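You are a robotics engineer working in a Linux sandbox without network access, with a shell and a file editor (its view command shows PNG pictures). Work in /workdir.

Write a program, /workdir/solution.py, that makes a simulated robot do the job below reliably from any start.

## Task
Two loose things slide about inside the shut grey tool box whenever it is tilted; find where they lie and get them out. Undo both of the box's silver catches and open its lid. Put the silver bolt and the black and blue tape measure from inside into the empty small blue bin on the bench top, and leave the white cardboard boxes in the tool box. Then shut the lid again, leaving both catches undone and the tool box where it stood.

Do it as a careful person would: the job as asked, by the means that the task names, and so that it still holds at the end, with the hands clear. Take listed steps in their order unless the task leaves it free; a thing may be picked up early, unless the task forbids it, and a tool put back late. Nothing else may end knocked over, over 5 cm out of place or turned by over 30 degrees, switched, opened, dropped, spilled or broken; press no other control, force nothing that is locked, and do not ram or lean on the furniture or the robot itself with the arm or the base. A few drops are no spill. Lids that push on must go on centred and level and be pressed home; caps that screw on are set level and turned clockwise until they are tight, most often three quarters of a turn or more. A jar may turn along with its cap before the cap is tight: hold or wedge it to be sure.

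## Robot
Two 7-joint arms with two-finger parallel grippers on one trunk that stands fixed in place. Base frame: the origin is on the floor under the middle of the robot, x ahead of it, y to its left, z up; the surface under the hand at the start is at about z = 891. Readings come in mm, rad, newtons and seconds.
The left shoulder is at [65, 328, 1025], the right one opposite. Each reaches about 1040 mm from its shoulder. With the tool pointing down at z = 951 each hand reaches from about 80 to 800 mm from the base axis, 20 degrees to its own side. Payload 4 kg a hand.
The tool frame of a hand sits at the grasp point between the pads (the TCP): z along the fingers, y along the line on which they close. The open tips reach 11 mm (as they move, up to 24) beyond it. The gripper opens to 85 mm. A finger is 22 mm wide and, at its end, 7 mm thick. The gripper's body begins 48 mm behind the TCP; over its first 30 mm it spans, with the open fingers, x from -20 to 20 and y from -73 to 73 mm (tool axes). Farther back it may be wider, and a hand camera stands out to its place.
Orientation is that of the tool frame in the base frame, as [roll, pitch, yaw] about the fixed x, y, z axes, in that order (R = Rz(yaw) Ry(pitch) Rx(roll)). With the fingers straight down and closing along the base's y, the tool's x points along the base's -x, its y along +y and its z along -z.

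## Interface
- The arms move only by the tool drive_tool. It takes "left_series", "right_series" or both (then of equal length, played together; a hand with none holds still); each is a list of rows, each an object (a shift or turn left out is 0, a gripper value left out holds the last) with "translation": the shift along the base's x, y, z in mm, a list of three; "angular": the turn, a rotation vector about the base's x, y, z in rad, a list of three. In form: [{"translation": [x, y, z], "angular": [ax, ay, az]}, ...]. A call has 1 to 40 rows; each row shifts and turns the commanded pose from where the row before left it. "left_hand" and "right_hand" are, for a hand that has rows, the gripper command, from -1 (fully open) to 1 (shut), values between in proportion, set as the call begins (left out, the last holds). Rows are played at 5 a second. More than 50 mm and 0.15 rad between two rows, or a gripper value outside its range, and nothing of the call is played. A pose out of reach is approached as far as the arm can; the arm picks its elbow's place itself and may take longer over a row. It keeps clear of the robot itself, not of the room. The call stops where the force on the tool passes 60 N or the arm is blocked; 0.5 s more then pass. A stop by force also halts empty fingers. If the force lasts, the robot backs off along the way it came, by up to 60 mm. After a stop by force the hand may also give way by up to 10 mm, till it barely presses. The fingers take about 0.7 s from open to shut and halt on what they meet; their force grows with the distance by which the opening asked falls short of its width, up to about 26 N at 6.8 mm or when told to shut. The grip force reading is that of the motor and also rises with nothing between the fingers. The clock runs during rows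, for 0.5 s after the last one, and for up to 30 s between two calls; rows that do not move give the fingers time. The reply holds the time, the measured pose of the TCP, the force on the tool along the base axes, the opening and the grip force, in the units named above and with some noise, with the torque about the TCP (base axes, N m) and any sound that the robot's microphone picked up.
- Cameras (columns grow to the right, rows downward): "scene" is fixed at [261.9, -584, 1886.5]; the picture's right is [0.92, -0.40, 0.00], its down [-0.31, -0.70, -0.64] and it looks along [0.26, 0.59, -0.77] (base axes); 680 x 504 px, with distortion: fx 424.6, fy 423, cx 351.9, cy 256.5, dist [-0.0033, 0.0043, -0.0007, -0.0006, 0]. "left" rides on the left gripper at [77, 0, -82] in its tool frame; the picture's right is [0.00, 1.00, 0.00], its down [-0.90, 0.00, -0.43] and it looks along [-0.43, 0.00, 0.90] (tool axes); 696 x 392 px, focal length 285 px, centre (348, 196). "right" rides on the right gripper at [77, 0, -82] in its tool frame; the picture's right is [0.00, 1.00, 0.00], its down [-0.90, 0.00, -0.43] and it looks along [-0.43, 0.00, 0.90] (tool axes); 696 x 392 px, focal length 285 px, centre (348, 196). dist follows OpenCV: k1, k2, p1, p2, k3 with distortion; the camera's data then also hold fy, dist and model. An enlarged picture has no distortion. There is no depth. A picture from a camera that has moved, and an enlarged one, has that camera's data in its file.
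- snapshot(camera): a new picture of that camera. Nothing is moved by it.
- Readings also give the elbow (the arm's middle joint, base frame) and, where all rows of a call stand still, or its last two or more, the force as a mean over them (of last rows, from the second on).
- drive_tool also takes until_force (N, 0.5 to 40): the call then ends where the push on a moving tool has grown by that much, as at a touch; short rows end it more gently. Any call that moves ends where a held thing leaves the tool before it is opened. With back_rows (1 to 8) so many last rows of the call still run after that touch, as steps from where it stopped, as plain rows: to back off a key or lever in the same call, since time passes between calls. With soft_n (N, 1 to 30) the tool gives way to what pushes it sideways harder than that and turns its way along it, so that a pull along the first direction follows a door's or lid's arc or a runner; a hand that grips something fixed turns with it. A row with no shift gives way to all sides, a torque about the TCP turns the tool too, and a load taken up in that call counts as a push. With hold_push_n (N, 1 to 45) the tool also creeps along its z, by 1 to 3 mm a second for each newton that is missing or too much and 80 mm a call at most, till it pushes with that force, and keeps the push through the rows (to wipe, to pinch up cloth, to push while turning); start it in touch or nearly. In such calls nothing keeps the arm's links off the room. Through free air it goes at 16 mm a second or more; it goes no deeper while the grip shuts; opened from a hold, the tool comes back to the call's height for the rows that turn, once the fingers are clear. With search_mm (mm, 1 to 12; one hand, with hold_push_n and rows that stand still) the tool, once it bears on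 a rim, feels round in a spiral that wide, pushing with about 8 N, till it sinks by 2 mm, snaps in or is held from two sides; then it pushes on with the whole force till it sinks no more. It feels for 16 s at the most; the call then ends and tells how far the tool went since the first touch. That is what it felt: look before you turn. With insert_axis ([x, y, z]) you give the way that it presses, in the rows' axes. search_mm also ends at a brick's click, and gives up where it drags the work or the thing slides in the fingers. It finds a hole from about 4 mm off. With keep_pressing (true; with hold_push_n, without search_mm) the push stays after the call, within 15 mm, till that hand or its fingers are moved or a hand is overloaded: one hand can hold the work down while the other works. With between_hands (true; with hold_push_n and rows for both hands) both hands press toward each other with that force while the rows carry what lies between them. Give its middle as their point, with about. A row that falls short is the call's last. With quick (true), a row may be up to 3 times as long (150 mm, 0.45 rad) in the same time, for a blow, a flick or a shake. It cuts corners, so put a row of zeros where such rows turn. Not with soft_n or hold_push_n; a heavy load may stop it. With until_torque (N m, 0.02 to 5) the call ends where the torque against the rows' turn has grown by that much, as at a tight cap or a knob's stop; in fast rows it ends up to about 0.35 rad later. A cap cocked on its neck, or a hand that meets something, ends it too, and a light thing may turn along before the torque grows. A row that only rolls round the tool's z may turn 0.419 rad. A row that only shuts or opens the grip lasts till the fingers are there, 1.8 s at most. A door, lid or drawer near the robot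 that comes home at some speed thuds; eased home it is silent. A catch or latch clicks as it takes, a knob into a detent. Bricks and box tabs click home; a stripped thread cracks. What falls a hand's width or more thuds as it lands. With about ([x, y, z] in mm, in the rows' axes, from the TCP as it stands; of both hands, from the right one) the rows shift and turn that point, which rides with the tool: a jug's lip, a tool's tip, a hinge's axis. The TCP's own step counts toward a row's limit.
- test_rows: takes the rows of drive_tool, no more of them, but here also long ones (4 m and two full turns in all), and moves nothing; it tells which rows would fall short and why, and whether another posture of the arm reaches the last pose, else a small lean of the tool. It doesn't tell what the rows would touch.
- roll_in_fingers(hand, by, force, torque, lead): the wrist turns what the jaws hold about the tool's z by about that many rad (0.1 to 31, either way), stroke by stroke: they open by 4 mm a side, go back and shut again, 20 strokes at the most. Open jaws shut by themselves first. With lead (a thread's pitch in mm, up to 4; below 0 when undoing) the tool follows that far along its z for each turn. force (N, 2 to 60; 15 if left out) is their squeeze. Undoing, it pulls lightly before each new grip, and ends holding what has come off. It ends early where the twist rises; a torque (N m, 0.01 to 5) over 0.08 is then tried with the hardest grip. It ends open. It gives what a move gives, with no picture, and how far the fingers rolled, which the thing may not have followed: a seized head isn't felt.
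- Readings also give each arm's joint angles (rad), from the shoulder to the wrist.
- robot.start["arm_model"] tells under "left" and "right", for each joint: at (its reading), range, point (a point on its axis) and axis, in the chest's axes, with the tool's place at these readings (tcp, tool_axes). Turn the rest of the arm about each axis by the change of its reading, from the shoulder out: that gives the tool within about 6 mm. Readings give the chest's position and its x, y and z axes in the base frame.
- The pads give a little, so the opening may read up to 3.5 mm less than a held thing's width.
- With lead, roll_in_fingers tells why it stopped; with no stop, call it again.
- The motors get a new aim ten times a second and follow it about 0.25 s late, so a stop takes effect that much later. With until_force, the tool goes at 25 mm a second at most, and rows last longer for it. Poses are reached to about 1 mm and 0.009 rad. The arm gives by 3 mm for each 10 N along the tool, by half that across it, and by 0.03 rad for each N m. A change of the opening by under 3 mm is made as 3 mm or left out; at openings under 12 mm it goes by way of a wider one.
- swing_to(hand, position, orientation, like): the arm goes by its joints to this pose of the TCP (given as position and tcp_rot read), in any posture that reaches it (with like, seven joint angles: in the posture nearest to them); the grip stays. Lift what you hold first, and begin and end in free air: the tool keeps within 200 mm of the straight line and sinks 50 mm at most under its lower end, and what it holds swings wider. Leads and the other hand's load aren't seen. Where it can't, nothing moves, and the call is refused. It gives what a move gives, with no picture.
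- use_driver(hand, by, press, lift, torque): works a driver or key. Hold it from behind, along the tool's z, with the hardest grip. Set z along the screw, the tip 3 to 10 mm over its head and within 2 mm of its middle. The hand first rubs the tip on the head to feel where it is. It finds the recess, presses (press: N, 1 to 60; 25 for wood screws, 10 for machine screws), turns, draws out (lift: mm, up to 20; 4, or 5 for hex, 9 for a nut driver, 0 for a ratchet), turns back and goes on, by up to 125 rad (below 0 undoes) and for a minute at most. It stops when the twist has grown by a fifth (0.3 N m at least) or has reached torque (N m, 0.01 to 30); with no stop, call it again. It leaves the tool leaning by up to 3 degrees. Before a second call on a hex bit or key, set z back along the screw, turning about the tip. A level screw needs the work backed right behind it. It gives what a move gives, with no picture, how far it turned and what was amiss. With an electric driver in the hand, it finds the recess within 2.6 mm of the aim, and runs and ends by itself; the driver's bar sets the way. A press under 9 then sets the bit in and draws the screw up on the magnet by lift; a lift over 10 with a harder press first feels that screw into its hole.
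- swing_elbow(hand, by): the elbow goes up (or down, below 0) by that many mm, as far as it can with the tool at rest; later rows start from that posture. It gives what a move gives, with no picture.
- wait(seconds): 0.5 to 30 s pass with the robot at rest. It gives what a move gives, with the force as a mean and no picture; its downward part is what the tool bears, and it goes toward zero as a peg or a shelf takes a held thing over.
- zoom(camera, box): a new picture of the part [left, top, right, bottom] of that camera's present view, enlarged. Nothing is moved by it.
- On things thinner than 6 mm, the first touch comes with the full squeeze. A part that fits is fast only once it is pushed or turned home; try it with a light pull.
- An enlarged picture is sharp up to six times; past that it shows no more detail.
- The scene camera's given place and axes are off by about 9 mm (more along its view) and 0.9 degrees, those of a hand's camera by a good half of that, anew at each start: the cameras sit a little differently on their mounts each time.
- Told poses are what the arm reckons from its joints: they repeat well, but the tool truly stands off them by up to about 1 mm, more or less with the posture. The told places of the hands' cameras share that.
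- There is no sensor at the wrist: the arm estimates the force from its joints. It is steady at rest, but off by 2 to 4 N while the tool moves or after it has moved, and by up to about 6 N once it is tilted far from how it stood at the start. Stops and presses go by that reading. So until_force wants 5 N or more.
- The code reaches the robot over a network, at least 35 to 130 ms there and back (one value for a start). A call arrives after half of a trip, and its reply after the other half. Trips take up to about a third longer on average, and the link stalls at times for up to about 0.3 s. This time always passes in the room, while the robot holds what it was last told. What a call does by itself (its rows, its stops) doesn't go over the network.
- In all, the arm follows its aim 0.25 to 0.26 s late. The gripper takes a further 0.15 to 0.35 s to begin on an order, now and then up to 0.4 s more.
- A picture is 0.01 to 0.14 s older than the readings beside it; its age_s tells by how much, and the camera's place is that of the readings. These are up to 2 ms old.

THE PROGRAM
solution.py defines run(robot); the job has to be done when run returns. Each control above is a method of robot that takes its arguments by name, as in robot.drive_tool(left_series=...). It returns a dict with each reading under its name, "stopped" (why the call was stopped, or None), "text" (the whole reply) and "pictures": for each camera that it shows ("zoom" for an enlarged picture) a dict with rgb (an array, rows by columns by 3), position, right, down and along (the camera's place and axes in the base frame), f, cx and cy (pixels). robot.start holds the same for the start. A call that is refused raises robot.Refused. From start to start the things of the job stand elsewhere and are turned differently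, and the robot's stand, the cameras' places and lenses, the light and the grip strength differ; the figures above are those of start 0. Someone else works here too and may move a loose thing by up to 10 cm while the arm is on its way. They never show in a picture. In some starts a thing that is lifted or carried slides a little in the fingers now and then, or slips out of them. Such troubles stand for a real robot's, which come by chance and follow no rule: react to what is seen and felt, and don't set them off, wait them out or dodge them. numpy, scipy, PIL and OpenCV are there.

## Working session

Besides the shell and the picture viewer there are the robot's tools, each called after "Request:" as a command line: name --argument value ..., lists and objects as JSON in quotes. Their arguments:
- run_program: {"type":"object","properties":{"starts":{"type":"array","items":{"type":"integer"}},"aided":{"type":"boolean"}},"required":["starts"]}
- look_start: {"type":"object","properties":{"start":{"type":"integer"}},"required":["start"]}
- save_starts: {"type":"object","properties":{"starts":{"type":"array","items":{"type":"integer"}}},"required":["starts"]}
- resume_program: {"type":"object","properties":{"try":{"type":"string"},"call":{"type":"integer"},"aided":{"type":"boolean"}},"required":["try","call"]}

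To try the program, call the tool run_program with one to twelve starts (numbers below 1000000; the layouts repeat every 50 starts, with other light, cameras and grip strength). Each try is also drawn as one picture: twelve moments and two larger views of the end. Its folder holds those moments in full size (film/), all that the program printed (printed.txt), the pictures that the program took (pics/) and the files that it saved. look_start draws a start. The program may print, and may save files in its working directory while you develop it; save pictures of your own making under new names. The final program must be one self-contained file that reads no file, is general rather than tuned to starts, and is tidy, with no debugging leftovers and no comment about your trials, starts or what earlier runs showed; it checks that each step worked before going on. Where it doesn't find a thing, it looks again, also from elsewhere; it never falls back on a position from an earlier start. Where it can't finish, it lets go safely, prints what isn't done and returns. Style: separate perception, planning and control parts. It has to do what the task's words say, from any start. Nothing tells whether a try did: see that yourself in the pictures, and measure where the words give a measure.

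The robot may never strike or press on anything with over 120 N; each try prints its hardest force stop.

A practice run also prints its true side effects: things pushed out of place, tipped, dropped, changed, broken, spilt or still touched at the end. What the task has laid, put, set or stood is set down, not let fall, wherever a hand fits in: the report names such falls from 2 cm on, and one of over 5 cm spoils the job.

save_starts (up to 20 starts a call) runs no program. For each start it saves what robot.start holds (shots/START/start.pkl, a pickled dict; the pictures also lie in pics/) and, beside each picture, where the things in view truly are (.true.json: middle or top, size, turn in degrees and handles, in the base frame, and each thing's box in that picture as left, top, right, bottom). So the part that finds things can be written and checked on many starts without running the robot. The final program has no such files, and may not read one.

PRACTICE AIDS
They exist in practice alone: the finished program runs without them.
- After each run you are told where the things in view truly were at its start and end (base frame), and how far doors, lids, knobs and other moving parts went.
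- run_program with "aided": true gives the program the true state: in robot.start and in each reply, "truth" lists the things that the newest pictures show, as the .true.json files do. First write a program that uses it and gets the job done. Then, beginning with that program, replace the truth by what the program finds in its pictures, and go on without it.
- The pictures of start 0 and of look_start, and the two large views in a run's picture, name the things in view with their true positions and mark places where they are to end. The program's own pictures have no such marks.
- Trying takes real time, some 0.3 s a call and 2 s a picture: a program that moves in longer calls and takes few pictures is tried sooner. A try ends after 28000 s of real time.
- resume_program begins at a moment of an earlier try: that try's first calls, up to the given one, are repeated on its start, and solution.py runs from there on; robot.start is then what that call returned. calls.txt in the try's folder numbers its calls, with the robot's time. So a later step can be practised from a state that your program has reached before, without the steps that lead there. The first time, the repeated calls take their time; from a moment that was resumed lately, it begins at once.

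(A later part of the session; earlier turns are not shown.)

```bash
cd /workdir && ls && ls src dev runs | head -100 && wc -l src/*.py && cat dev/build.sh
```

```text
dev
m.png
m0.png
m1.png
old
pics
runs
shots
solution.py
src
start0
summ.py
dev:
build.sh
cam.py
e1.py
e2.py
e3.py
e4.py
e5.py
e6.py
joint.py
kin.py
lg.sh
lib0.py
mont.py
mounts.pkl
pl.py
rec.py
rect.py
shim.py
siftcal.py
stub.py
tplan.py
track.py
tthings.py

runs:
004_start0
005_start0
006_start0
007_start2
007_start20
007_start27
007_start5
008_start1
009_start0
010_start0
010_start20
010_start27
011_start1
011_start16
011_start2
011_start27
011_start29
011_start36
011_start37
011_start5
011_start6
011_start8
012_start20
012_start27
012_start3

src:
a_geometry.py
b_perception.py
c_planning.py
d_control.py
  297 src/a_geometry.py
  472 src/b_perception.py
  322 src/c_planning.py
  410 src/d_control.py
 1501 total
#!/bin/bash
# build.sh [final]
cd /workdir
if [ "$1" = final ]; then cat src/a_geometry.py src/b_perception.py src/c_planning.py src/d_control.py | grep -v '^ *note(' > solution.py
else cat src/a_geometry.py src/b_perception.py src/c_planning.py src/d_control.py $1 dev/shim.py > solution.py; fi
python3 -m py_compile solution.py && wc -l solution.py; rm -rf __pycache__
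```

```bash
cd /workdir && cat src/a_geometry.py
```

```text
"""Empty the bolt and the tape measure from the tool box into the small blue bin.

The file has four parts: geometry (frames and the shapes of the things), perception (pictures
to poses), planning (poses to paths) and control (paths to calls of the robot, and the job).
Lengths are in mm and angles in degrees, unless a name says otherwise. Poses are 4 x 4 matrices.
"""
import itertools
from contextlib import suppress
from dataclasses import dataclass, field, replace
from functools import partial
from typing import Callable

import cv2
import numpy as np
from scipy import optimize
from scipy.spatial.transform import Rotation


# ======================================================================================
# Geometry
# ======================================================================================

X, Y, Z = np.eye(3)


def shift(x=0.0, y=0.0, z=0.0):
    pose = np.eye(4)
    pose[:3, 3] = x, y, z
    return pose


def spin(rotation_vector):
    pose = np.eye(4)
    pose[:3, :3] = cv2.Rodrigues(np.asarray(rotation_vector, float))[0]
    return pose


def turn(axis, angle):
    return spin(axis * np.radians(angle))


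def planar(x, y, heading, z=0.0):
    return shift(x, y, z) @ turn(Z, heading)


def about(point, rotation):
    """The given rotation, made about a point."""
    return shift(*point) @ rotation @ shift(*-np.asarray(point))


def inverse(pose):
    return np.linalg.inv(pose)


def apply(pose, points):
    return np.asarray(points, float) @ pose[:3, :3].T + pose[:3, 3]


def place_of(pose):
    return pose[:3, 3]


def heading_of(pose):
    return np.degrees(np.arctan2(pose[1, 0], pose[0, 0]))


def unit(vector):
    return vector / np.linalg.norm(vector, axis=-1, keepdims=True)


def step_between(a, b):
    """The shift and the rotation vector (rad), in base axes, that lead from pose a to pose b."""
    return place_of(b) - place_of(a), Rotation.from_matrix(b[:3, :3] @ a[:3, :3].T).as_rotvec()


def apart(a, b):
    """The distance and the angle between two poses."""
    move, rotation = step_between(a, b)
    return np.linalg.norm(move), np.degrees(np.linalg.norm(rotation))


def subdivide(poses, step, angle):
    """The poses after the first one, with enough poses in between to keep the steps small."""
    path = []
    for a, b in zip(poses, poses[1:]):
        move, rotation = step_between(a, b)
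        count = int(np.ceil(max(1.0, *np.divide(apart(a, b), (step, angle))) - 1e-6))
        for part in np.arange(1, count + 1) / count:
            path.append(shift(*move * part) @ about(place_of(a), spin(rotation * part)) @ a)
    return path


@dataclass
class Block:
    """A cuboid: the pose of its middle and its half sizes."""
    pose: np.ndarray
    half: np.ndarray

    @classmethod
    def spanning(cls, frame, xs, ys, zs):
        spans = np.array([xs, ys, zs], float)
        return cls(frame @ shift(*spans.mean(axis=1)), np.ptp(spans, axis=1) / 2)

    def corners(self, margin=0.0):
        return apply(self.pose, (self.half + margin) * list(itertools.product((-1, 1), repeat=3)))

    def distance(self, points):
        """Signed distance of the points from the surface."""
        excess = np.abs((points - place_of(self.pose)) @ self.pose[:3, :3]) - self.half
        outside = np.linalg.norm(np.maximum(excess, 0), axis=-1)
        return outside + np.minimum(excess.max(axis=-1), 0)

    def hides(self, eye, points):
        """Whether the block lies between the eye and each of the points."""
        start = (eye - place_of(self.pose)) @ self.pose[:3, :3]
        rays = (points - eye) @ self.pose[:3, :3] + 1e-9
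        a, b = (-self.half - start) / rays, (self.half - start) / rays
        enters, leaves = np.minimum(a, b).max(axis=-1), np.maximum(a, b).min(axis=-1)
        return (np.maximum(enters, 0) < np.minimum(leaves, 1) - 0.002)


BENCH_TOP = 891.0


@dataclass
class ToolBox:
    """The tool box. Its frame is under its middle, on the bench: x to the hinge, y to the left."""
    frame: np.ndarray
    lid_angle: float = 0.0

    DEPTH, WIDTH = 105.0, 200.0          # half sizes
    FLOOR, RIM, TOP = 4.0, 124.0, 174.0
    WALL = 3.0
    HINGE = (107.0, 0.0, 124.0)
    HANDLE = ((-9.0, 9.0), (-71.0, 71.0), (194.0, 208.0))
    TAB_WIDTH, TAB_GRIP = 70.0, (-119.0, 0.0, 132.0)
    AJAR, LID_OPEN, LID_STOP = 8.0, 99.0, 105.0
    CATCH_SIDES = {"left": 110.0, "right": -110.0}
    CATCH_WIDTH, CATCH_PIVOT, CATCH_GRIP = 36.0, (-106.0, 0.0, 94.0), (-118.5, 0.0, 140.0)
    CATCH_PLATE = ((-120.0, -117.0), (-18.0, 18.0), (89.0, 147.0))
    CATCH_OPEN = 78.0

    def lid_frame(self, angle):
        """The frame of the box, as the lid has carried it along."""
        return self.frame @ about(self.HINGE, turn(Y, angle))

    def catch_frame(self, side, angle):
        swing = about(self.CATCH_PIVOT, turn(Y, -angle))
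        return self.frame @ shift(y=self.CATCH_SIDES[side]) @ swing

    def walls(self):
        depth, width, height = self.DEPTH, self.WIDTH, (0, self.RIM)
        return [Block.spanning(self.frame, *spans, height) for s in (-1, 1) for spans in (
            ((s * depth, s * (depth - self.WALL)), (-width, width)),
            ((-depth, depth), (s * width, s * (width - self.WALL))))]

    def lid(self):
        frame = self.lid_frame(self.lid_angle)
        outline = (-self.DEPTH, self.DEPTH), (-self.WIDTH, self.WIDTH)
        return [Block.spanning(frame, *outline, (self.RIM, self.TOP)),
                Block.spanning(frame, *self.HANDLE)]

    def blocks(self):
        """The room that the box takes, with all the room in which its catches swing."""
        catches = [Block.spanning(self.catch_frame(side, 0), (-160, -105), (-18, 18), (80, 145))
                   for side in self.CATCH_SIDES]
        return self.walls() + self.lid() + catches

    def floor(self):
        return self.frame @ shift(z=self.FLOOR), self.DEPTH - 10, self.WIDTH - 10

    def holds(self, point):
        x, y, _ = np.abs(apply(inverse(self.frame), point))
        return x < self.DEPTH and y < self.WIDTH


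@dataclass
class Bin:
    """The small blue bin. Its frame is under its middle, on the bench, with y along it."""
    frame: np.ndarray

    DEPTH, WIDTH = 100.0, 150.0          # half sizes of the rim
    HEIGHT, FLOOR = 150.0, 4.0
    LIP, TAPER = 13.0, 4.8

    def blocks(self):
        walls = []
        for heading in (0, 90, 180, 270):
            out, along = (self.WIDTH, self.DEPTH) if heading % 180 else (self.DEPTH, self.WIDTH)
            frame = self.frame @ turn(Z, heading) @ shift(out, 0, self.HEIGHT) @ turn(Y, self.TAPER)
            walls.append(Block.spanning(frame, (-self.LIP, 0), (-along, along), (-self.HEIGHT, 0)))
        return walls

    def holds(self, point):
        x, y, _ = np.abs(apply(inverse(self.frame), point))
        return x < self.DEPTH - self.LIP and y < self.WIDTH - self.LIP


@dataclass
class Crate:
    """The large blue bin, which is only in the way. Its frame is like that of the small one."""
    frame: np.ndarray

    DEPTH, WIDTH = 200.0, 300.0
    HEIGHT, LIP = 320.0, 20.0

    def blocks(self):
        return [Block.spanning(self.frame, (-self.DEPTH, self.DEPTH), (-self.WIDTH, self.WIDTH),
                               (0, self.HEIGHT))]


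BOLT, TAPE = "bolt", "tape measure"
BOLT_HALF = np.array([29.0, 9.5, 8.5])
BOLT_SHANK = 10.0
TAPE_UPRIGHT = np.array([36.0, 16.0, 33.5])
TAPE_FLAT = np.array([36.0, 33.5, 16.0])
CARTON_HALF = np.array([36.0, 56.0, 26.0])


@dataclass
class World:
    """What is known of the work place. Loose things are blocks, kept under their names."""
    box: ToolBox = None
    bin: Bin = None
    crate: Crate = None
    catches: dict = field(default_factory=dict)
    cartons: list = field(default_factory=list)
    things: dict = field(default_factory=dict)

    def obstacles(self, but=None):
        blocks = [block for part in (self.box, self.bin, self.crate) if part
                  for block in part.blocks()]
        return blocks + self.cartons + [b for name, b in self.things.items() if name != but]

    def ground(self, point):
        """The height of the surface under the point."""
        for vessel in (self.box, self.bin):
            if vessel and vessel.holds(point):
                return BENCH_TOP + vessel.FLOOR
        return BENCH_TOP

    def area_around(self, point, half):
        return shift(point[0], point[1], self.ground(point)), half, half

    def move_vessel(self, which, found):
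        """Takes the box or the bin as it was found; what lay in it has gone along."""
        before = getattr(self, which)
        for block in self.cartons + list(self.things.values()):
            if before.holds(place_of(block.pose)) and apart(before.frame, found.frame)[0] > 8:
                block.pose = found.frame @ inverse(before.frame) @ block.pose
        setattr(self, which, found)


FULL_GAP = 85.0
PAD_HALF_WIDTH = 11.0
CAMERA_PLACE = np.array([77.0, 0.0, -82.0])


def tip_length(gap):
    """How far the finger tips reach beyond the TCP: they swing forward as they shut."""
    return np.sqrt(57.15 ** 2 - (gap / 2 - 5.5) ** 2) - 32.6


def pointing(heading, pitch, lean=0.0):
    """A tool that points down, its camera toward the heading; pitch lifts the fingers that way."""
    return turn(Z, heading) @ turn(X, lean) @ turn(Y, -pitch) @ turn(X, 180)


def hand_spheres(gap):
    """The hand as spheres in the tool frame: their centres and their radii."""
    g, tip = gap / 2, tip_length(gap)
    knuckle = np.interp(gap, (10, 45, 85), (57, 61, 63)), np.interp(gap, (10, 45, 85), (-66, -73, -88))
    rods = [((0, -22, -70), (0, 22, -70), 20),               # palm
            ((0, 0, -110), (0, 0, -270), 42),                # wrist
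            ((0, -15, -310), (0, 15, -310), 50),
            ((80, 0, -98), (72, 0, -104), 21),               # camera
            ((58, -33, -155), (58, 33, -155), 18),
            ((-45, 0, -100), (-45, 0, -106), 21)]            # plug
    for s, t in itertools.product((-1, 1), repeat=2):
        rods += [((7.5 * t, s * (g + 3.5), tip - 3.5), (7.5 * t, s * (g + 3.5), tip - 38), 3.5),
                 ((2.5 * t, s * (g + 3.5), tip - 3.5), (2.5 * t, s * (g + 3.5), tip - 8), 3.5),
                 ((4 * t, s * (g + 8), tip - 13), (4 * t, s * (g + 8), tip - 40), 6.5),
                 ((10 * t, s * (g + 9), tip - 47), (7 * t, s * (g + 24), tip - 50), 9),
                 ((7 * t, s * (g + 24), tip - 50), (7 * t, s * knuckle[0], knuckle[1]), 8),
                 ((12 * t, s * (g + 8), tip - 47), (12 * t, 13 * s, -78), 8)]
    centres, radii = [], []
    for a, b, radius in rods:
        count = int(np.linalg.norm(np.subtract(a, b)) / (1.4 * radius)) + 2
        centres.append(np.linspace(a, b, count))
        radii += [radius] * count
    return np.concatenate(centres), np.array(radii, float)


def hand_hulls(gap):
    """The hand as convex bodies, each a set of points in the tool frame, with some room to spare."""
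    ball = unit(np.array([way for way in itertools.product((-1, 0, 1), repeat=3) if any(way)]))
    return [centre + (radius + 3) * ball for centre, radius in zip(*hand_spheres(gap))]
```

```bash
cd /workdir && cat src/c_planning.py
```

```text
# ======================================================================================
# Planning
# ======================================================================================

class Reach:
    """What one arm reaches with its elbow up, and with which joint angles (rad)."""

    STRETCH, FOLD = 0.975, 270.0
    WRIST_BEND = (0.12, 1.96)
    WRIST_ROLL = 2.5

    def __init__(self, start, hand):
        model = start["arm_model"][hand]
        points = np.array(model["point"])
        self.shoulder = np.array([*points[0, :2], points[1, 2]]) + start["chest position"]
        self.upper_arm = np.linalg.norm(points[3] - points[1])
        self.forearm = np.linalg.norm(points[5] - points[3])
        self.tool = np.linalg.norm(model["tcp"] - points[5])
        self.sense = -np.sign(model["axis"][0][2])

    def stretch(self, pose):
        """The distance from the shoulder to the wrist, as a share of the straight arm."""
        wrist = apply(pose, (0, 0, -self.tool))
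        return np.linalg.norm(wrist - self.shoulder) / (self.upper_arm + self.forearm)

    def posture(self, pose):
        a, b = self.upper_arm, self.forearm
        wrist = apply(pose, (0, 0, -self.tool)) - self.shoulder
        span = np.clip(np.linalg.norm(wrist), a - b + 1, a + b - 1)
        azimuth = np.arctan2(wrist[1], wrist[0])
        shoulder = np.arccos(unit(wrist)[2]) - np.arccos((a * a + span * span - b * b) / (2 * a * span))
        elbow = np.arccos((span * span - a * a - b * b) / (2 * a * b))
        rest = (spin(Z * azimuth) @ spin(Y * (shoulder + elbow)))[:3, :3].T @ pose[:3, :3]
        return np.array([-self.sense * azimuth, shoulder, 0.0, elbow,
                         self.sense * np.arctan2(rest[1, 2], rest[0, 2]),
                         np.arccos(np.clip(rest[2, 2], -1, 1)),
                         self.sense * np.arctan2(-rest[2, 1], rest[2, 0])])

    def strained(self, pose):
        return self.stretch(pose) > self.STRETCH or self.posture(pose)[5] > self.WRIST_BEND[1]

    def reaches(self, pose):
        if not self.FOLD / (self.upper_arm + self.forearm) < self.stretch(pose) <= self.STRETCH:
            return False
        joints = self.posture(pose)
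        return (self.WRIST_BEND[0] < joints[5] <= self.WRIST_BEND[1]
                and np.abs(joints[[0, 4, 6]]).max() < self.WRIST_ROLL)

    def eased(self, pose, pivot=None):
        """The pose, leant about the pivot toward the shoulder just as far as the arm needs."""
        if not self.strained(pose):
            return pose
        pivot = place_of(pose) if pivot is None else pivot
        outward = unit(pivot - self.shoulder)
        axis = unit(np.cross(pose[:3, 2], outward))
        low, high = 0.0, np.degrees(np.arccos(pose[:3, 2] @ outward))
        for _ in range(9):
            middle = (low + high) / 2
            if self.strained(about(pivot, turn(axis, middle)) @ pose):
                low = middle
            else:
                high = middle
        return about(pivot, turn(axis, high)) @ pose

    def heading_to(self, point):
        return np.degrees(np.arctan2(*(point - self.shoulder)[1::-1]))

    def span_to(self, point):
        return np.linalg.norm((point - self.shoulder)[:2])

    def lookout(self, heading):
        """A pose from which the camera sees most of the bench that the arm reaches that way."""
        return shift(*self.shoulder) @ turn(Z, heading) @ shift(380, 0, 440) @ pointing(0, 44)

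    def perch(self, heading):
        """A pose high above the bench and close to the shoulder, facing the given way."""
        return shift(*self.shoulder) @ turn(Z, heading) @ shift(340, 0, 320) @ pointing(0, 36)

    def parking(self):
        """The perch that leaves most room to the other arm."""
        return self.perch(np.copysign(65, self.shoulder[1]))

    def viewpoint(self, target, distance, heading, pitch):
        """A pose in which the camera sees the target, above the finger tips in its picture."""
        sight = apply(turn(Y, -14), (0, 0, distance))
        pose = shift(*target) @ pointing(heading, pitch) @ shift(*-(CAMERA_PLACE + sight))
        return self.eased(pose, target)


def clearances(spheres, poses, obstacles):
    """The least distance between each obstacle and the spheres, carried through the poses."""
    centres, radii = spheres
    points = np.stack([apply(pose, centres) for pose in poses])
    return np.array([(block.distance(points) - radii).min() for block in obstacles])


def keeps_clear(spheres, path, obstacles, margin):
    """Whether the path keeps the margin from each obstacle, or as much of it as its ends do."""
    wanted = np.minimum(margin, clearances(spheres, [path[0], path[-1]], obstacles) - 3.0)
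    return np.all(clearances(spheres, path, obstacles) > wanted)


def lowest(spheres, pose):
    centres, radii = spheres
    return (apply(pose, centres)[:, 2] - radii).min()


def laden(gap, grasp):
    """The spheres of a hand, together with those of what it holds in the grasp, if there is one."""
    centres, radii = hand_spheres(gap)
    if grasp is None:
        return centres, radii
    grid = np.array(list(itertools.product((-1, -0.5, 0, 0.5, 1), (-1, 0, 1), (-1, 0))))
    load = apply(grasp.load.pose, grid * (grasp.load.half - 6))
    return np.concatenate([centres, load]), np.r_[radii, np.full(len(load), 6.0)]


def crossing(reach, start, end, bend):
    """The way between two high poses, bent toward the shoulder, on which the camera of the hand
    passes by the far side, since the wrist cannot turn it through the near side."""
    middle = subdivide([start, end], np.inf, apart(start, end)[1] / 1.9 + 1e-3)[0]
    middle[:3, 3] = (place_of(start) + place_of(end)) / 2
    rolls = [(heading_of(pose) - reach.heading_to(place_of(pose)) + 180) % 360 - 180
             for pose in (start, middle, end)]
    if abs(rolls[1] - (rolls[0] + rolls[2]) / 2) > 90:
        heading = reach.heading_to(place_of(middle)) + (rolls[0] + rolls[2]) / 2
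        middle = shift(*place_of(middle)) @ pointing(heading, 15)
    poses = [start] + subdivide([start, middle, end], 30, 6)
    inward = unit((reach.shoulder - place_of(middle)) * (1, 1, 0))
    return [reach.eased(shift(*inward * bend * np.sin(phase)) @ pose)
            for pose, phase in zip(poses, np.linspace(0, np.pi, len(poses)))]


def plan_route(reach, start, goal, spheres, obstacles):
    """A clear path within reach: straight up, across and straight down. Or None."""
    travel = BENCH_TOP + Bin.HEIGHT + 22
    for lift, bend in itertools.product((0, 60, 130, 210), (0, 80, 160, -80)):
        ends = [shift(z=max(0.0, travel + lift - lowest(spheres, pose))) @ pose
                for pose in (start, goal)]
        up = [reach.eased(pose) for pose in subdivide([start, ends[0]], 30, 6)[:-1]]
        across = crossing(reach, *ends, bend)
        down = [reach.eased(pose) for pose in subdivide([ends[1], goal], 30, 6)[:-1]]
        path = up + across + down + [goal]
        if (all(map(reach.reaches, path[1:])) and keeps_clear(spheres, across, obstacles, 18.0)
                and keeps_clear(spheres, [start] + path, obstacles, 7.0)):
            return path
    return None


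def plan_view(reach, target, distance, heading, pitch, obstacles):
    """A free pose within reach that looks at the target much as asked. Or None."""
    spheres = hand_spheres(FULL_GAP)
    roll = (heading - reach.heading_to(target) + 180) % 360 - 180
    for unroll, farther, tilt in itertools.product((0, 0.3, 0.6, 1), (0, 50, 110), (0, -12, 12, -24)):
        pose = reach.viewpoint(target, distance + farther, heading - unroll * roll, pitch + tilt)
        if (reach.reaches(pose) and abs(reach.posture(pose)[6]) < 2.1
                and clearances(spheres, [pose], obstacles).min() > 20):
            return pose
    return None


def pinch_pose(box, point, width, pitch, outward=0.0):
    """The pose in which the ends of the pads hold a part on the front of the box by its sides."""
    tool = pointing(heading_of(box.frame), pitch)
    return shift(*point) @ tool @ shift(-outward, 0, 6.0 - tip_length(width))


def plan_catch(reach, box, side, start):
    """The arc of a hand that pinches a catch above its keeper and folds it down. Or None."""
    angles = np.linspace(start, box.CATCH_OPEN, 17)
    for pitch in (24, 16, 32, 8):
        arc = [pinch_pose(box, apply(box.catch_frame(side, angle), box.CATCH_GRIP),
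                          box.CATCH_WIDTH, pitch + angle / 12, outward=5.0) for angle in angles]
        if reaches_arc(reach, arc):
            return arc
    return None


def plan_lid(reach, box, end):
    """The arc of a hand that pinches the tab of the lid, which turns between the pads. Or None."""
    angles = np.linspace(box.lid_angle, end, int(abs(end - box.lid_angle) / 3) + 2)
    for low, high in itertools.product((38, 30, 46), (38, 46, 54, 62)):
        arc = [pinch_pose(box, apply(box.lid_frame(angle), box.TAB_GRIP), box.TAB_WIDTH,
                          np.interp(angle, (0, box.LID_OPEN), (low, high))) for angle in angles]
        if reaches_arc(reach, arc):
            return arc
    return None


def backed_off(pose):
    return pose @ shift(z=-45)


def reaches_arc(reach, arc):
    return all(map(reach.reaches, [backed_off(arc[0])] + arc + [backed_off(arc[-1])]))


@dataclass
class Grasp:
    """A way to hold a thing: the pose, the gap to come in with and the width between the pads."""
    name: str
    pose: np.ndarray
    opening: float
    width: float
    load: Block                              # the thing in the tool frame, once it is held
    cost: float


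def holds_for(name, thing):
    """Ways to hold the thing: turn from its axis, offset along it, width, height of the tips,
    and a cost. The bolt is light, and turns into line when the pads shut on it askew."""
    length, width, height = 2 * thing.half
    if name == BOLT:
        across = [(askew, offset, BOLT_SHANK, 1.5, abs(askew) / 2 + abs(offset) / 2)
                  for askew in (0, -20, 20, -40, 40) for offset in (0, -8, 8)]
        return across + [(90, 0, length, 1.5, 35)]
    tips = max(3.0, height / 2 - 16)
    return [(0, 0, width, tips, 0), (90, 0, length, tips, 25)]


def plan_grasps(reach, name, thing, obstacles):
    """Grasps of the thing that the arm reaches and that leave room for the hand, best first."""
    grasps = []
    ground = place_of(thing.pose)[2] - thing.half[2]
    for askew, offset, width, tips, cost in holds_for(name, thing):
        spot = shift(*apply(thing.pose, (offset, 0, 0))[:2], ground + tips + 5)
        lined_up = about(place_of(spot), turn(Z, askew if askew < 90 else 0)) @ thing.pose
        shut = hand_spheres(width)
        for spare, flip in itertools.product((32, 16), (0, 180)):
            opening = min(FULL_GAP, width + spare + (0.6 * abs(askew) if askew < 90 else 0))
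            wide = hand_spheres(opening)
            for pitch, lean in itertools.product((0, 10, 20, 30, -10, -20), (0, -10, 10, -20, 20)):
                tool = pointing(heading_of(thing.pose) + askew + flip, pitch, lean)
                pose = spot @ tool @ shift(z=-tip_length(width))
                sink = min(lowest(shut, pose), lowest(wide, pose)) - ground - tips
                pose = pose @ shift(z=sink / -pose[2, 2])
                if not reach.reaches(pose):
                    continue
                room = clearances(wide, [pose], obstacles).min()
                if room > 2:
                    total = (cost + abs(pitch) / 5 + abs(lean) + (32 - spare) / 2
                             + 2 * max(0, 10 - room) + 2 * abs(reach.posture(pose)[6]))
                    load = Block(inverse(pose) @ lined_up, thing.half)
                    grasps.append(Grasp(name, pose, opening, width, load, total))
        if len(grasps) >= 8:
            break
    return sorted(grasps, key=lambda grasp: grasp.cost)


def release_gap(grasp):
    return min(FULL_GAP, grasp.width + 16)


def plan_set_down(reach, grasp, spots, obstacles):
    """The best pose in which to set the held thing down on one of the spots, or None."""
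    spheres = laden(release_gap(grasp), grasp)
    best, best_cost = None, np.inf
    for tip, (spot, spot_cost) in itertools.product((0, -8, 8), spots):
        rest = spot @ inverse(grasp.load.pose)
        pose = about(place_of(spot), turn(rest[:3, 1], tip)) @ rest
        pose = shift(z=place_of(spot)[2] - lowest(spheres, pose)) @ pose
        cost = spot_cost + abs(tip) + 100 * max(0, reach.stretch(pose) - 0.92)
        if cost >= best_cost or not reach.reaches(pose):
            continue
        room = clearances(spheres, [pose], obstacles).min()
        cost += 2 * max(0, 16 - room) + 2 * reach.posture(pose)[6] ** 2
        if room > 7 and cost < best_cost:
            way_in = [reach.eased(shift(z=lift) @ pose) for lift in range(30, 181, 30)]
            if clearances(spheres, way_in, obstacles).min() > 7:
                best, best_cost = pose, cost
    return best


def spots_in(small_bin):
    """Places on the floor of the bin, with costs that keep the middle free for as long as possible."""
    return [(small_bin.frame @ planar(0, y, heading + askew, small_bin.FLOOR),
             abs(abs(y) - 45) / 10 + abs(askew) / 10)
            for y in (-45, 45, -60, 60, -30, 30, -15, 15, 0, -75, 75)
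            for heading in (90, -90) for askew in (0, -20, 20, 90)]


def spots_before(box):
    """Places on the bench in front of the tool box, where a thing can change hands."""
    return [(box.frame @ planar(-215, y, heading), abs(y + 170) / 20)
            for y in (-170, -130, -210, -50, 0) for heading in (90, -90, 0, 180)]


def places_to_search(world, last):
    """Where to look for a thing: at its last place, then all over the work place, near ones first."""
    places = [apply(world.box.frame, (x, y, 0)) for x, y in (
        (0, -110), (0, 110), (-210, -190), (-210, 0), (-210, 190), (-60, -290), (110, -290), (0, 290))]
    places += [apply(world.bin.frame, (x, y, 0)) for x, y in (
        (0, -50), (0, 50), (0, -240), (0, 240), (-170, 0), (170, 0))]
    return [last] + sorted(places, key=lambda place: np.linalg.norm(place - last))


@dataclass
class Transfer:
    reach: Reach
    grasp: Grasp
    goal: np.ndarray
    to_bin: bool


def plan_transfer(reaches, world, name):
    """Which of the arms (rather the first) takes the thing, and how: straight to the bin if it
    reaches both places, else to the bench, from where the other one takes it on. Or None."""
    obstacles = world.obstacles(but=name)
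    options = [(grasp.cost + 6 * rank, grasp, reach) for rank, reach in enumerate(reaches)
               for grasp in plan_grasps(reach, name, world.things[name], obstacles)[:8]]
    options.sort(key=lambda option: option[0])
    for to_bin, spots in ((True, spots_in(world.bin)), (False, spots_before(world.box))):
        for _, grasp, reach in options:
            if to_bin and grasp.cost > options[0][1].cost + 12:
                continue
            goal = plan_set_down(reach, grasp, spots, obstacles)
            spheres = laden(grasp.width, grasp)
            if goal is not None and plan_route(reach, grasp.pose, goal, spheres, obstacles):
                return Transfer(reach, grasp, goal, to_bin)
    return None
```

```bash
cd /workdir && cat src/d_control.py
```

```text
# ======================================================================================
# Control: the arms
# ======================================================================================

class Trouble(Exception):
    """A step did not work."""


def needed(plan, reason):
    if plan is None:
        raise Trouble(reason)
    return plan


class Arm:
    """One arm with its gripper and camera. It keeps the commanded pose, from which rows count."""

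    def __init__(self, robot, hand):
        self.robot, self.hand = robot, hand
        self._read(robot.start)
        self.aim = self.pose
        self.reach = Reach(robot.start, hand)
        self.camera = Camera(robot.start["pictures"][hand], self.pose)
        self.grasp = None

    def _read(self, reply):
        self.pose = shift(*reply[f"{self.hand}_position"])
        self.pose[:3, :3] = Rotation.from_euler("xyz", reply[f"{self.hand}_tcp_rot"]).as_matrix()
        self.gap = reply[f"{self.hand}_finger_gap"]

    def _rows(self, path):
        steps = map(step_between, [self.aim] + path, path)
        return [{"translation": move.tolist(), "angular": rotation.tolist()}
                for move, rotation in steps]

    def _drive(self, path, **options):
        reply = self.robot.drive_tool(**{f"{self.hand}_series": self._rows(path) + [{}]}, **options)
        self._read(reply)
        goal = path[-1] if path else self.aim
        distance, angle = apart(self.pose, goal)
        arrived = not reply["stopped"] and distance < 7 and angle < 3
        self.aim = goal if arrived else self.pose
        return arrived

    def follow(self, path, step=32.0, **options):
        """Moves through the poses; tells whether the tool got to the last one."""
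        path = subdivide([self.aim] + path, step, 7.0)
        for first in range(0, len(path), 39):
            arrived = self._drive(path[first:first + 39], **options)
            if self.grasp and not self.holds(self.grasp):
                raise Trouble(f"the {self.grasp.name} slipped out of the fingers")
            if not arrived:
                return False
        return True

    def can_follow(self, path):
        rows = self._rows(path[::-(len(path) // 40 + 1)][::-1])
        reply = self.robot.test_rows(**{f"{self.hand}_series": rows})
        return f"{self.hand} hand would fall short" not in reply

    def swing(self, pose):
        """Goes to the pose by the joints, into the posture with the elbow up; tells if it could."""
        angles = Rotation.from_matrix(pose[:3, :3]).as_euler("xyz")
        try:
            self._read(self.robot.swing_to(hand=self.hand, position=place_of(pose).tolist(),
                                           orientation=angles.tolist(),
                                           like=self.reach.posture(pose).tolist()))
        except self.robot.Refused:
            return False
        self.aim = self.pose
        return apart(self.pose, pose)[0] < 10

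    def set_gap(self, gap):
        self._drive([], **{f"{self.hand}_hand": float(np.clip(1 - 2 * gap / FULL_GAP, -1, 1))})

    def holds(self, grasp):
        return 0.6 * grasp.width < self.gap < grasp.width + 12

    def picture(self):
        return self.robot.snapshot(camera=self.hand)["pictures"][self.hand]

    def look(self):
        load = [self.grasp.load.corners()] if self.grasp else []
        return View(self.picture(), self.camera, hand_hulls(self.gap) + load)


# ======================================================================================
# Control: the job
# ======================================================================================

@dataclass
class Step:
    """A step of the job: how to see whether it is done, how to do it, and how often to try."""
    name: str
    is_done: Callable
    act: Callable
    tries: int = 4


class Job:
    TOUCH = 8.0                              # newtons at which a guarded move ends

    def __init__(self, robot):
        self.robot = robot
        self.arms = [Arm(robot, hand) for hand in ("left", "right")]
        self.main = self.active = self.arms[0]
        self.world = World()
        self.box_at_first = None

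    def steps(self):
        catches = [Step(f"undo the {side} catch", partial(self.is_undone, side),
                        partial(self.undo_catch, side)) for side in ToolBox.CATCH_SIDES]
        things = [Step(f"put the {name} into the bin", partial(self.is_in_bin, name),
                       partial(self.move, name), tries=9) for name in (BOLT, TAPE)]
        return [Step("find the tool box and the bin", lambda: self.box_at_first, self.survey, tries=2),
                *catches,
                Step("open the lid", self.is_open, partial(self.swing_lid, ToolBox.LID_OPEN)),
                *things,
                Step("shut the lid", self.is_shut, partial(self.swing_lid, 0.0)),
                *[replace(step, name=f"see that the {side} catch is still undone")
                  for side, step in zip(ToolBox.CATCH_SIDES, catches)]]

    def carry_out(self, step):
        """Acts until a fresh look shows that the step is done."""
        reason = "it did not take effect"
        for tries_left in range(step.tries, -1, -1):
            if step.is_done():
                return
            if not tries_left:
                raise Trouble(reason)
            try:
                step.act()
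            except (Trouble, self.robot.Refused) as trouble:
                reason = str(trouble)
                print(f"While trying to {step.name}: {reason}.")
                self.let_go()

    # Getting about

    def travel(self, arm, goal, then=()):
        """Takes the hand to the goal, in a posture from which it can go on as given."""
        if np.all(np.less(apart(arm.aim, goal), (6, 2))):
            return
        obstacles = self.world.obstacles(but=arm.grasp and arm.grasp.name)
        path = needed(plan_route(arm.reach, arm.aim, goal, laden(arm.gap, arm.grasp), obstacles),
                      f"there is no clear way for the {arm.hand} hand")
        if not arm.can_follow(path + list(then)):
            top = int(np.argmax([round(pose[2, 3] / 20) for pose in path]))
            if arm.follow(path[:top + 1]):
                path = path[top:]
                arm.swing(arm.aim)
        if not arm.follow(path):
            raise Trouble(f"the {arm.hand} hand did not get to where it was sent")

    def activate(self, arm):
        """Parks the other arm, so that this one has the bench to itself."""
        for other in self.arms:
            if other is not arm:
                self.travel(other, other.reach.parking())
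        self.active = arm

    def withdraw(self):
        arm = self.active
        self.let_go()
        self.travel(arm, arm.reach.perch(arm.reach.heading_to(place_of(arm.pose))))

    # Looking

    def look_at(self, arm, target, distance, heading, pitch):
        self.activate(arm)
        pose = plan_view(arm.reach, target, distance, heading, pitch, self.world.obstacles())
        self.travel(arm, needed(pose, f"the {arm.hand} hand has no room to look from"))
        return arm.look()

    def survey(self):
        """Finds the tool box and the bins from high up, and how the cameras sit on the hands."""
        world = self.world
        pictures = {arm: [arm.picture()] for arm in self.arms}
        for arm in self.arms:
            arm.follow([shift(z=max(0.0, BENCH_TOP + 400 - arm.aim[2, 3])) @ arm.aim])
        for heading in (0, 40, -30):
            for arm in self.arms[::1 if heading >= 0 else -1]:
                arm.swing(arm.reach.lookout(heading))
                pictures[arm].append(arm.picture())
            if not all([calibrate(arm.camera, pictures[arm], arm.gap) for arm in self.arms]):
                continue
            views = [View(picture, arm.camera, hand_hulls(arm.gap))
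                     for arm in self.arms for picture in pictures[arm][1:]]
            world.box, world.bin, world.crate = (survey_for(kind, views) for kind in (ToolBox, Bin, Crate))
            if world.box and world.bin and world.crate:
                break
        needed(world.box and world.bin, "the pictures do not show both of them")
        self.main = min(self.arms, key=lambda arm: arm.reach.span_to(place_of(world.box.frame)))
        views.append(self.inspect_box())
        for arm in self.arms:
            own = [view for view in views if view.camera is arm.camera]
            fit(world.box if arm is self.main else world.bin, own, NARROW, tuned=arm.camera)
        self.box_at_first = world.box

    def inspect_box(self):
        """Finds the tool box and its lid anew, from the front; returns the view that showed it."""
        box = self.world.box
        target, pitch = ((-90, 0, 130), 38) if box.lid_angle < 60 else ((25, 0, 110), 26)
        for distance, askew in ((310, 0), (440, 0), (400, -30), (400, 30)):
            view = self.look_at(self.main, apply(box.frame, target), distance,
                                heading_of(box.frame) + askew, pitch)
            found = track(box, view, lid_play=1.0) or track_lid(box, view)
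            if found and apart(found.frame, box.frame)[0] < 30:
                self.world.move_vessel("box", found)
                return view
            box = found or box
        raise Trouble("the pictures do not show the tool box")

    def inspect_bin(self, arm, heading):
        """Finds the small bin anew, from above."""
        target = apply(self.world.bin.frame, (0, 0, Bin.HEIGHT)) + apply(turn(Z, heading), (45, 0, 0))
        for distance, pitch in ((310, 22), (450, 22), (420, 40)):
            found = track(self.world.bin, self.look_at(arm, target, distance, heading, pitch))
            if found:
                return self.world.move_vessel("bin", found)
        raise Trouble("the pictures do not show the bin")

    def take_stock(self):
        """Looks at what lies in the open tool box."""
        world, view = self.world, self.inspect_box()
        world.cartons = find_cartons(view, world.box)
        world.things = {name: thing for name, thing in world.things.items()
                        if not world.box.holds(place_of(thing.pose))}
        for name in (TAPE, BOLT):
            if name not in world.things:
                self.notice(name, view, world.box.floor())

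    def notice(self, name, view, area):
        thing = find_thing(view, self.world, name, area)
        if thing:
            self.world.things[name] = thing
        return thing

    def look_for(self, name, arm, place, heading):
        view = self.look_at(arm, place, 280, heading, 14)
        return self.notice(name, view, self.world.area_around(place, 115))

    def find(self, name):
        """Looks for a thing where it was last, then wherever else it can have got to."""
        world = self.world
        last = place_of(world.things[name].pose if name in world.things else world.box.frame)
        if world.box.holds(last):
            self.take_stock()
            if name in world.things:
                return world.things[name]
        for place in places_to_search(world, last):
            arm = min(self.arms, key=lambda arm: max(800, arm.reach.span_to(place)) - (arm is self.active))
            if self.look_for(name, arm, place, heading_of(arm.aim)):
                return world.things[name]
        raise Trouble(f"the pictures do not show the {name}")

    def is_undone(self, side):
        view = self.inspect_box()
        self.world.catches[side] = catch_angle(self.world.box, side, view)
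        return self.world.catches[side] >= 40

    def is_open(self):
        self.inspect_box()
        return self.world.box.lid_angle > 92

    def is_shut(self):
        self.inspect_box()
        return self.world.box.lid_angle < 1.0

    def is_in_bin(self, name):
        return self.world.bin.holds(place_of(self.find(name).pose))

    # Working the catches and the lid

    def swing_part(self, plan, width, locate, eased=0):
        """Pinches a part of the box by its sides, leads it along its arc, and lets it go. So many
        poses at both ends of the arc are taken slowly, and end at a resistance."""
        arm, opening = self.main, min(FULL_GAP, width + 22)
        arc = needed(plan(self.world.box), "it is out of reach")
        arm.set_gap(opening)
        self.travel(arm, backed_off(arc[0]), arc)
        self.world.box = needed(locate(self.world.box, arm.look()), "the tool box is not where it was")
        arc = needed(plan(self.world.box), "it is out of reach")
        if apart(backed_off(arc[0]), arm.aim)[0] > 25:
            raise Trouble("the tool box is not where it was")
        try:
            if not arm.follow([backed_off(arc[0]), arc[0]], until_force=self.TOUCH + 2):
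                raise Trouble("the fingers met something on their way in")
            arm.set_gap(width - 4.5)
            if abs(arm.gap - width) > 2.4:
                raise Trouble(f"the fingers shut to {arm.gap:.0f} mm instead of {width:.0f}")
            if not (arm.follow(arc[1:1 + eased], until_force=20)
                    and arm.follow(arc[1 + eased:len(arc) - eased])):
                raise Trouble("the hand did not get to the end of the arc")
            arm.follow(arc[len(arc) - eased:], step=3.0, until_force=12)
        finally:
            arm.set_gap(opening)
            arm.follow([backed_off(arm.aim)])

    def undo_catch(self, side):
        start = self.world.catches[side]
        self.swing_part(lambda box: plan_catch(self.main.reach, box, side, start),
                        ToolBox.CATCH_WIDTH, track)

    def swing_lid(self, end):
        world, arm = self.world, self.main
        try:
            self.swing_part(lambda box: plan_lid(arm.reach, box, end), ToolBox.TAB_WIDTH,
                            track if world.box.lid_angle < ToolBox.AJAR else track_lid, eased=2)
            world.box = replace(world.box, lid_angle=end)
        finally:
            if arm.pose[2, 3] > BENCH_TOP + ToolBox.TOP + 45:
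                world.box = track_lid(world.box, arm.look()) or world.box

    # Moving the loose things

    def move(self, name):
        """Takes a thing to the bin, or to the bench if only the other hand reaches the bin."""
        world = self.world
        arms = sorted(self.arms, key=lambda arm: arm is not self.active)
        transfer = plan_transfer([arm.reach for arm in arms], world, name)
        if transfer is None and name == BOLT and not self.is_in_bin(TAPE):
            return self.move(TAPE)
        needed(transfer, f"no hand can get at the {name}")
        arm = next(arm for arm in arms if arm.reach is transfer.reach)
        place, heading = place_of(world.things[name].pose), heading_of(transfer.grasp.pose)
        needed(self.look_for(name, arm, place, heading), f"the {name} is not where it was")
        transfer = needed(plan_transfer([arm.reach], world, name), f"the {name} is out of reach")
        self.pick_up(arm, transfer.grasp)
        self.set_down(arm, transfer.to_bin, heading_of(transfer.goal))
        if transfer.to_bin:
            self.inspect_bin(arm, heading_of(arm.aim))

    def pick_up(self, arm, grasp):
        name, before = grasp.name, self.world.things[grasp.name]
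        above = arm.reach.eased(shift(z=75) @ grasp.pose)
        arm.set_gap(grasp.opening)
        self.travel(arm, above, [grasp.pose])
        now = find_thing(arm.look(), self.world, name, self.world.area_around(place_of(before.pose), 60))
        if now and np.any(np.abs(place_of(inverse(before.pose) @ now.pose))[:2] > (22, 7)):
            raise Trouble(f"the {name} is not where it was")
        arm.follow([grasp.pose], until_force=self.TOUCH)
        if apart(arm.pose, grasp.pose)[0] > 5:
            arm.follow([above])
            raise Trouble(f"the hand met something on its way to the {name}")
        arm.set_gap(0)
        if not arm.holds(grasp):
            arm.set_gap(grasp.opening)
            arm.follow([above])
            raise Trouble(f"the fingers did not get hold of the {name}")
        arm.grasp = grasp

    def set_down(self, arm, to_bin, heading):
        """Lowers the held thing onto the floor of the bin, or else onto the bench, and frees it."""
        world, grasp = self.world, arm.grasp
        for allowance in (12, 18, 30):
            if to_bin:
                self.inspect_bin(arm, heading)
            goals = (plan_set_down(arm.reach, grasp, spots, world.obstacles(but=grasp.name))
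                     for spots in [spots_in(world.bin)] * to_bin + [spots_before(world.box)])
            goal = needed(next((goal for goal in goals if goal is not None), None),
                          f"there is no room to set the {grasp.name} down")
            way = [arm.reach.eased(shift(z=z) @ goal) for z in (165, 125, 85, 45, 15, -3)]
            self.travel(arm, way[0], way[1:])
            arm.follow(way[1:], until_force=self.TOUCH)
            if apart(arm.pose, goal)[0] < allowance:
                return self.release(arm)
            arm.follow([way[0]])
        raise Trouble(f"the {grasp.name} met something on its way down")

    def release(self, arm):
        """Opens the fingers; the thing is taken to lie under them until it has been seen again."""
        grasp, arm.grasp = arm.grasp, None
        arm.set_gap(release_gap(grasp))
        held = arm.pose @ grasp.load.pose
        height = self.world.ground(place_of(held)) + grasp.load.half[2]
        lying = planar(*place_of(held)[:2], heading_of(held), height)
        self.world.things[grasp.name] = Block(lying, grasp.load.half)

    def let_go(self):
        """Frees the working hand of what it may hold, without letting it fall."""
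        arm = self.active
        with suppress(Trouble):
            if arm.grasp and arm.holds(arm.grasp):
                self.set_down(arm, False, heading_of(arm.aim))
        with suppress(Trouble):
            if arm.grasp and arm.holds(arm.grasp):
                arm.follow([shift(z=BENCH_TOP - arm.aim[2, 3]) @ arm.aim], until_force=self.TOUCH)
        if arm.grasp:
            self.release(arm)


def run(robot):
    job = Job(robot)
    steps = job.steps()
    try:
        while steps:
            job.carry_out(steps[0])
            steps.pop(0)
        distance, angle = apart(job.box_at_first.frame, job.world.box.frame)
        print(f"All steps are done. The tool box stands {distance:.0f} mm and {angle:.0f} degrees "
              "from where it stood.")
    except (Trouble, robot.Refused) as trouble:
        print(f"Stopped: {trouble}. Not done: {'; '.join(step.name for step in steps)}.")
    try:
        job.withdraw()
    except (Trouble, robot.Refused) as trouble:
        print(f"Not done: draw the hand back ({trouble}).")
```

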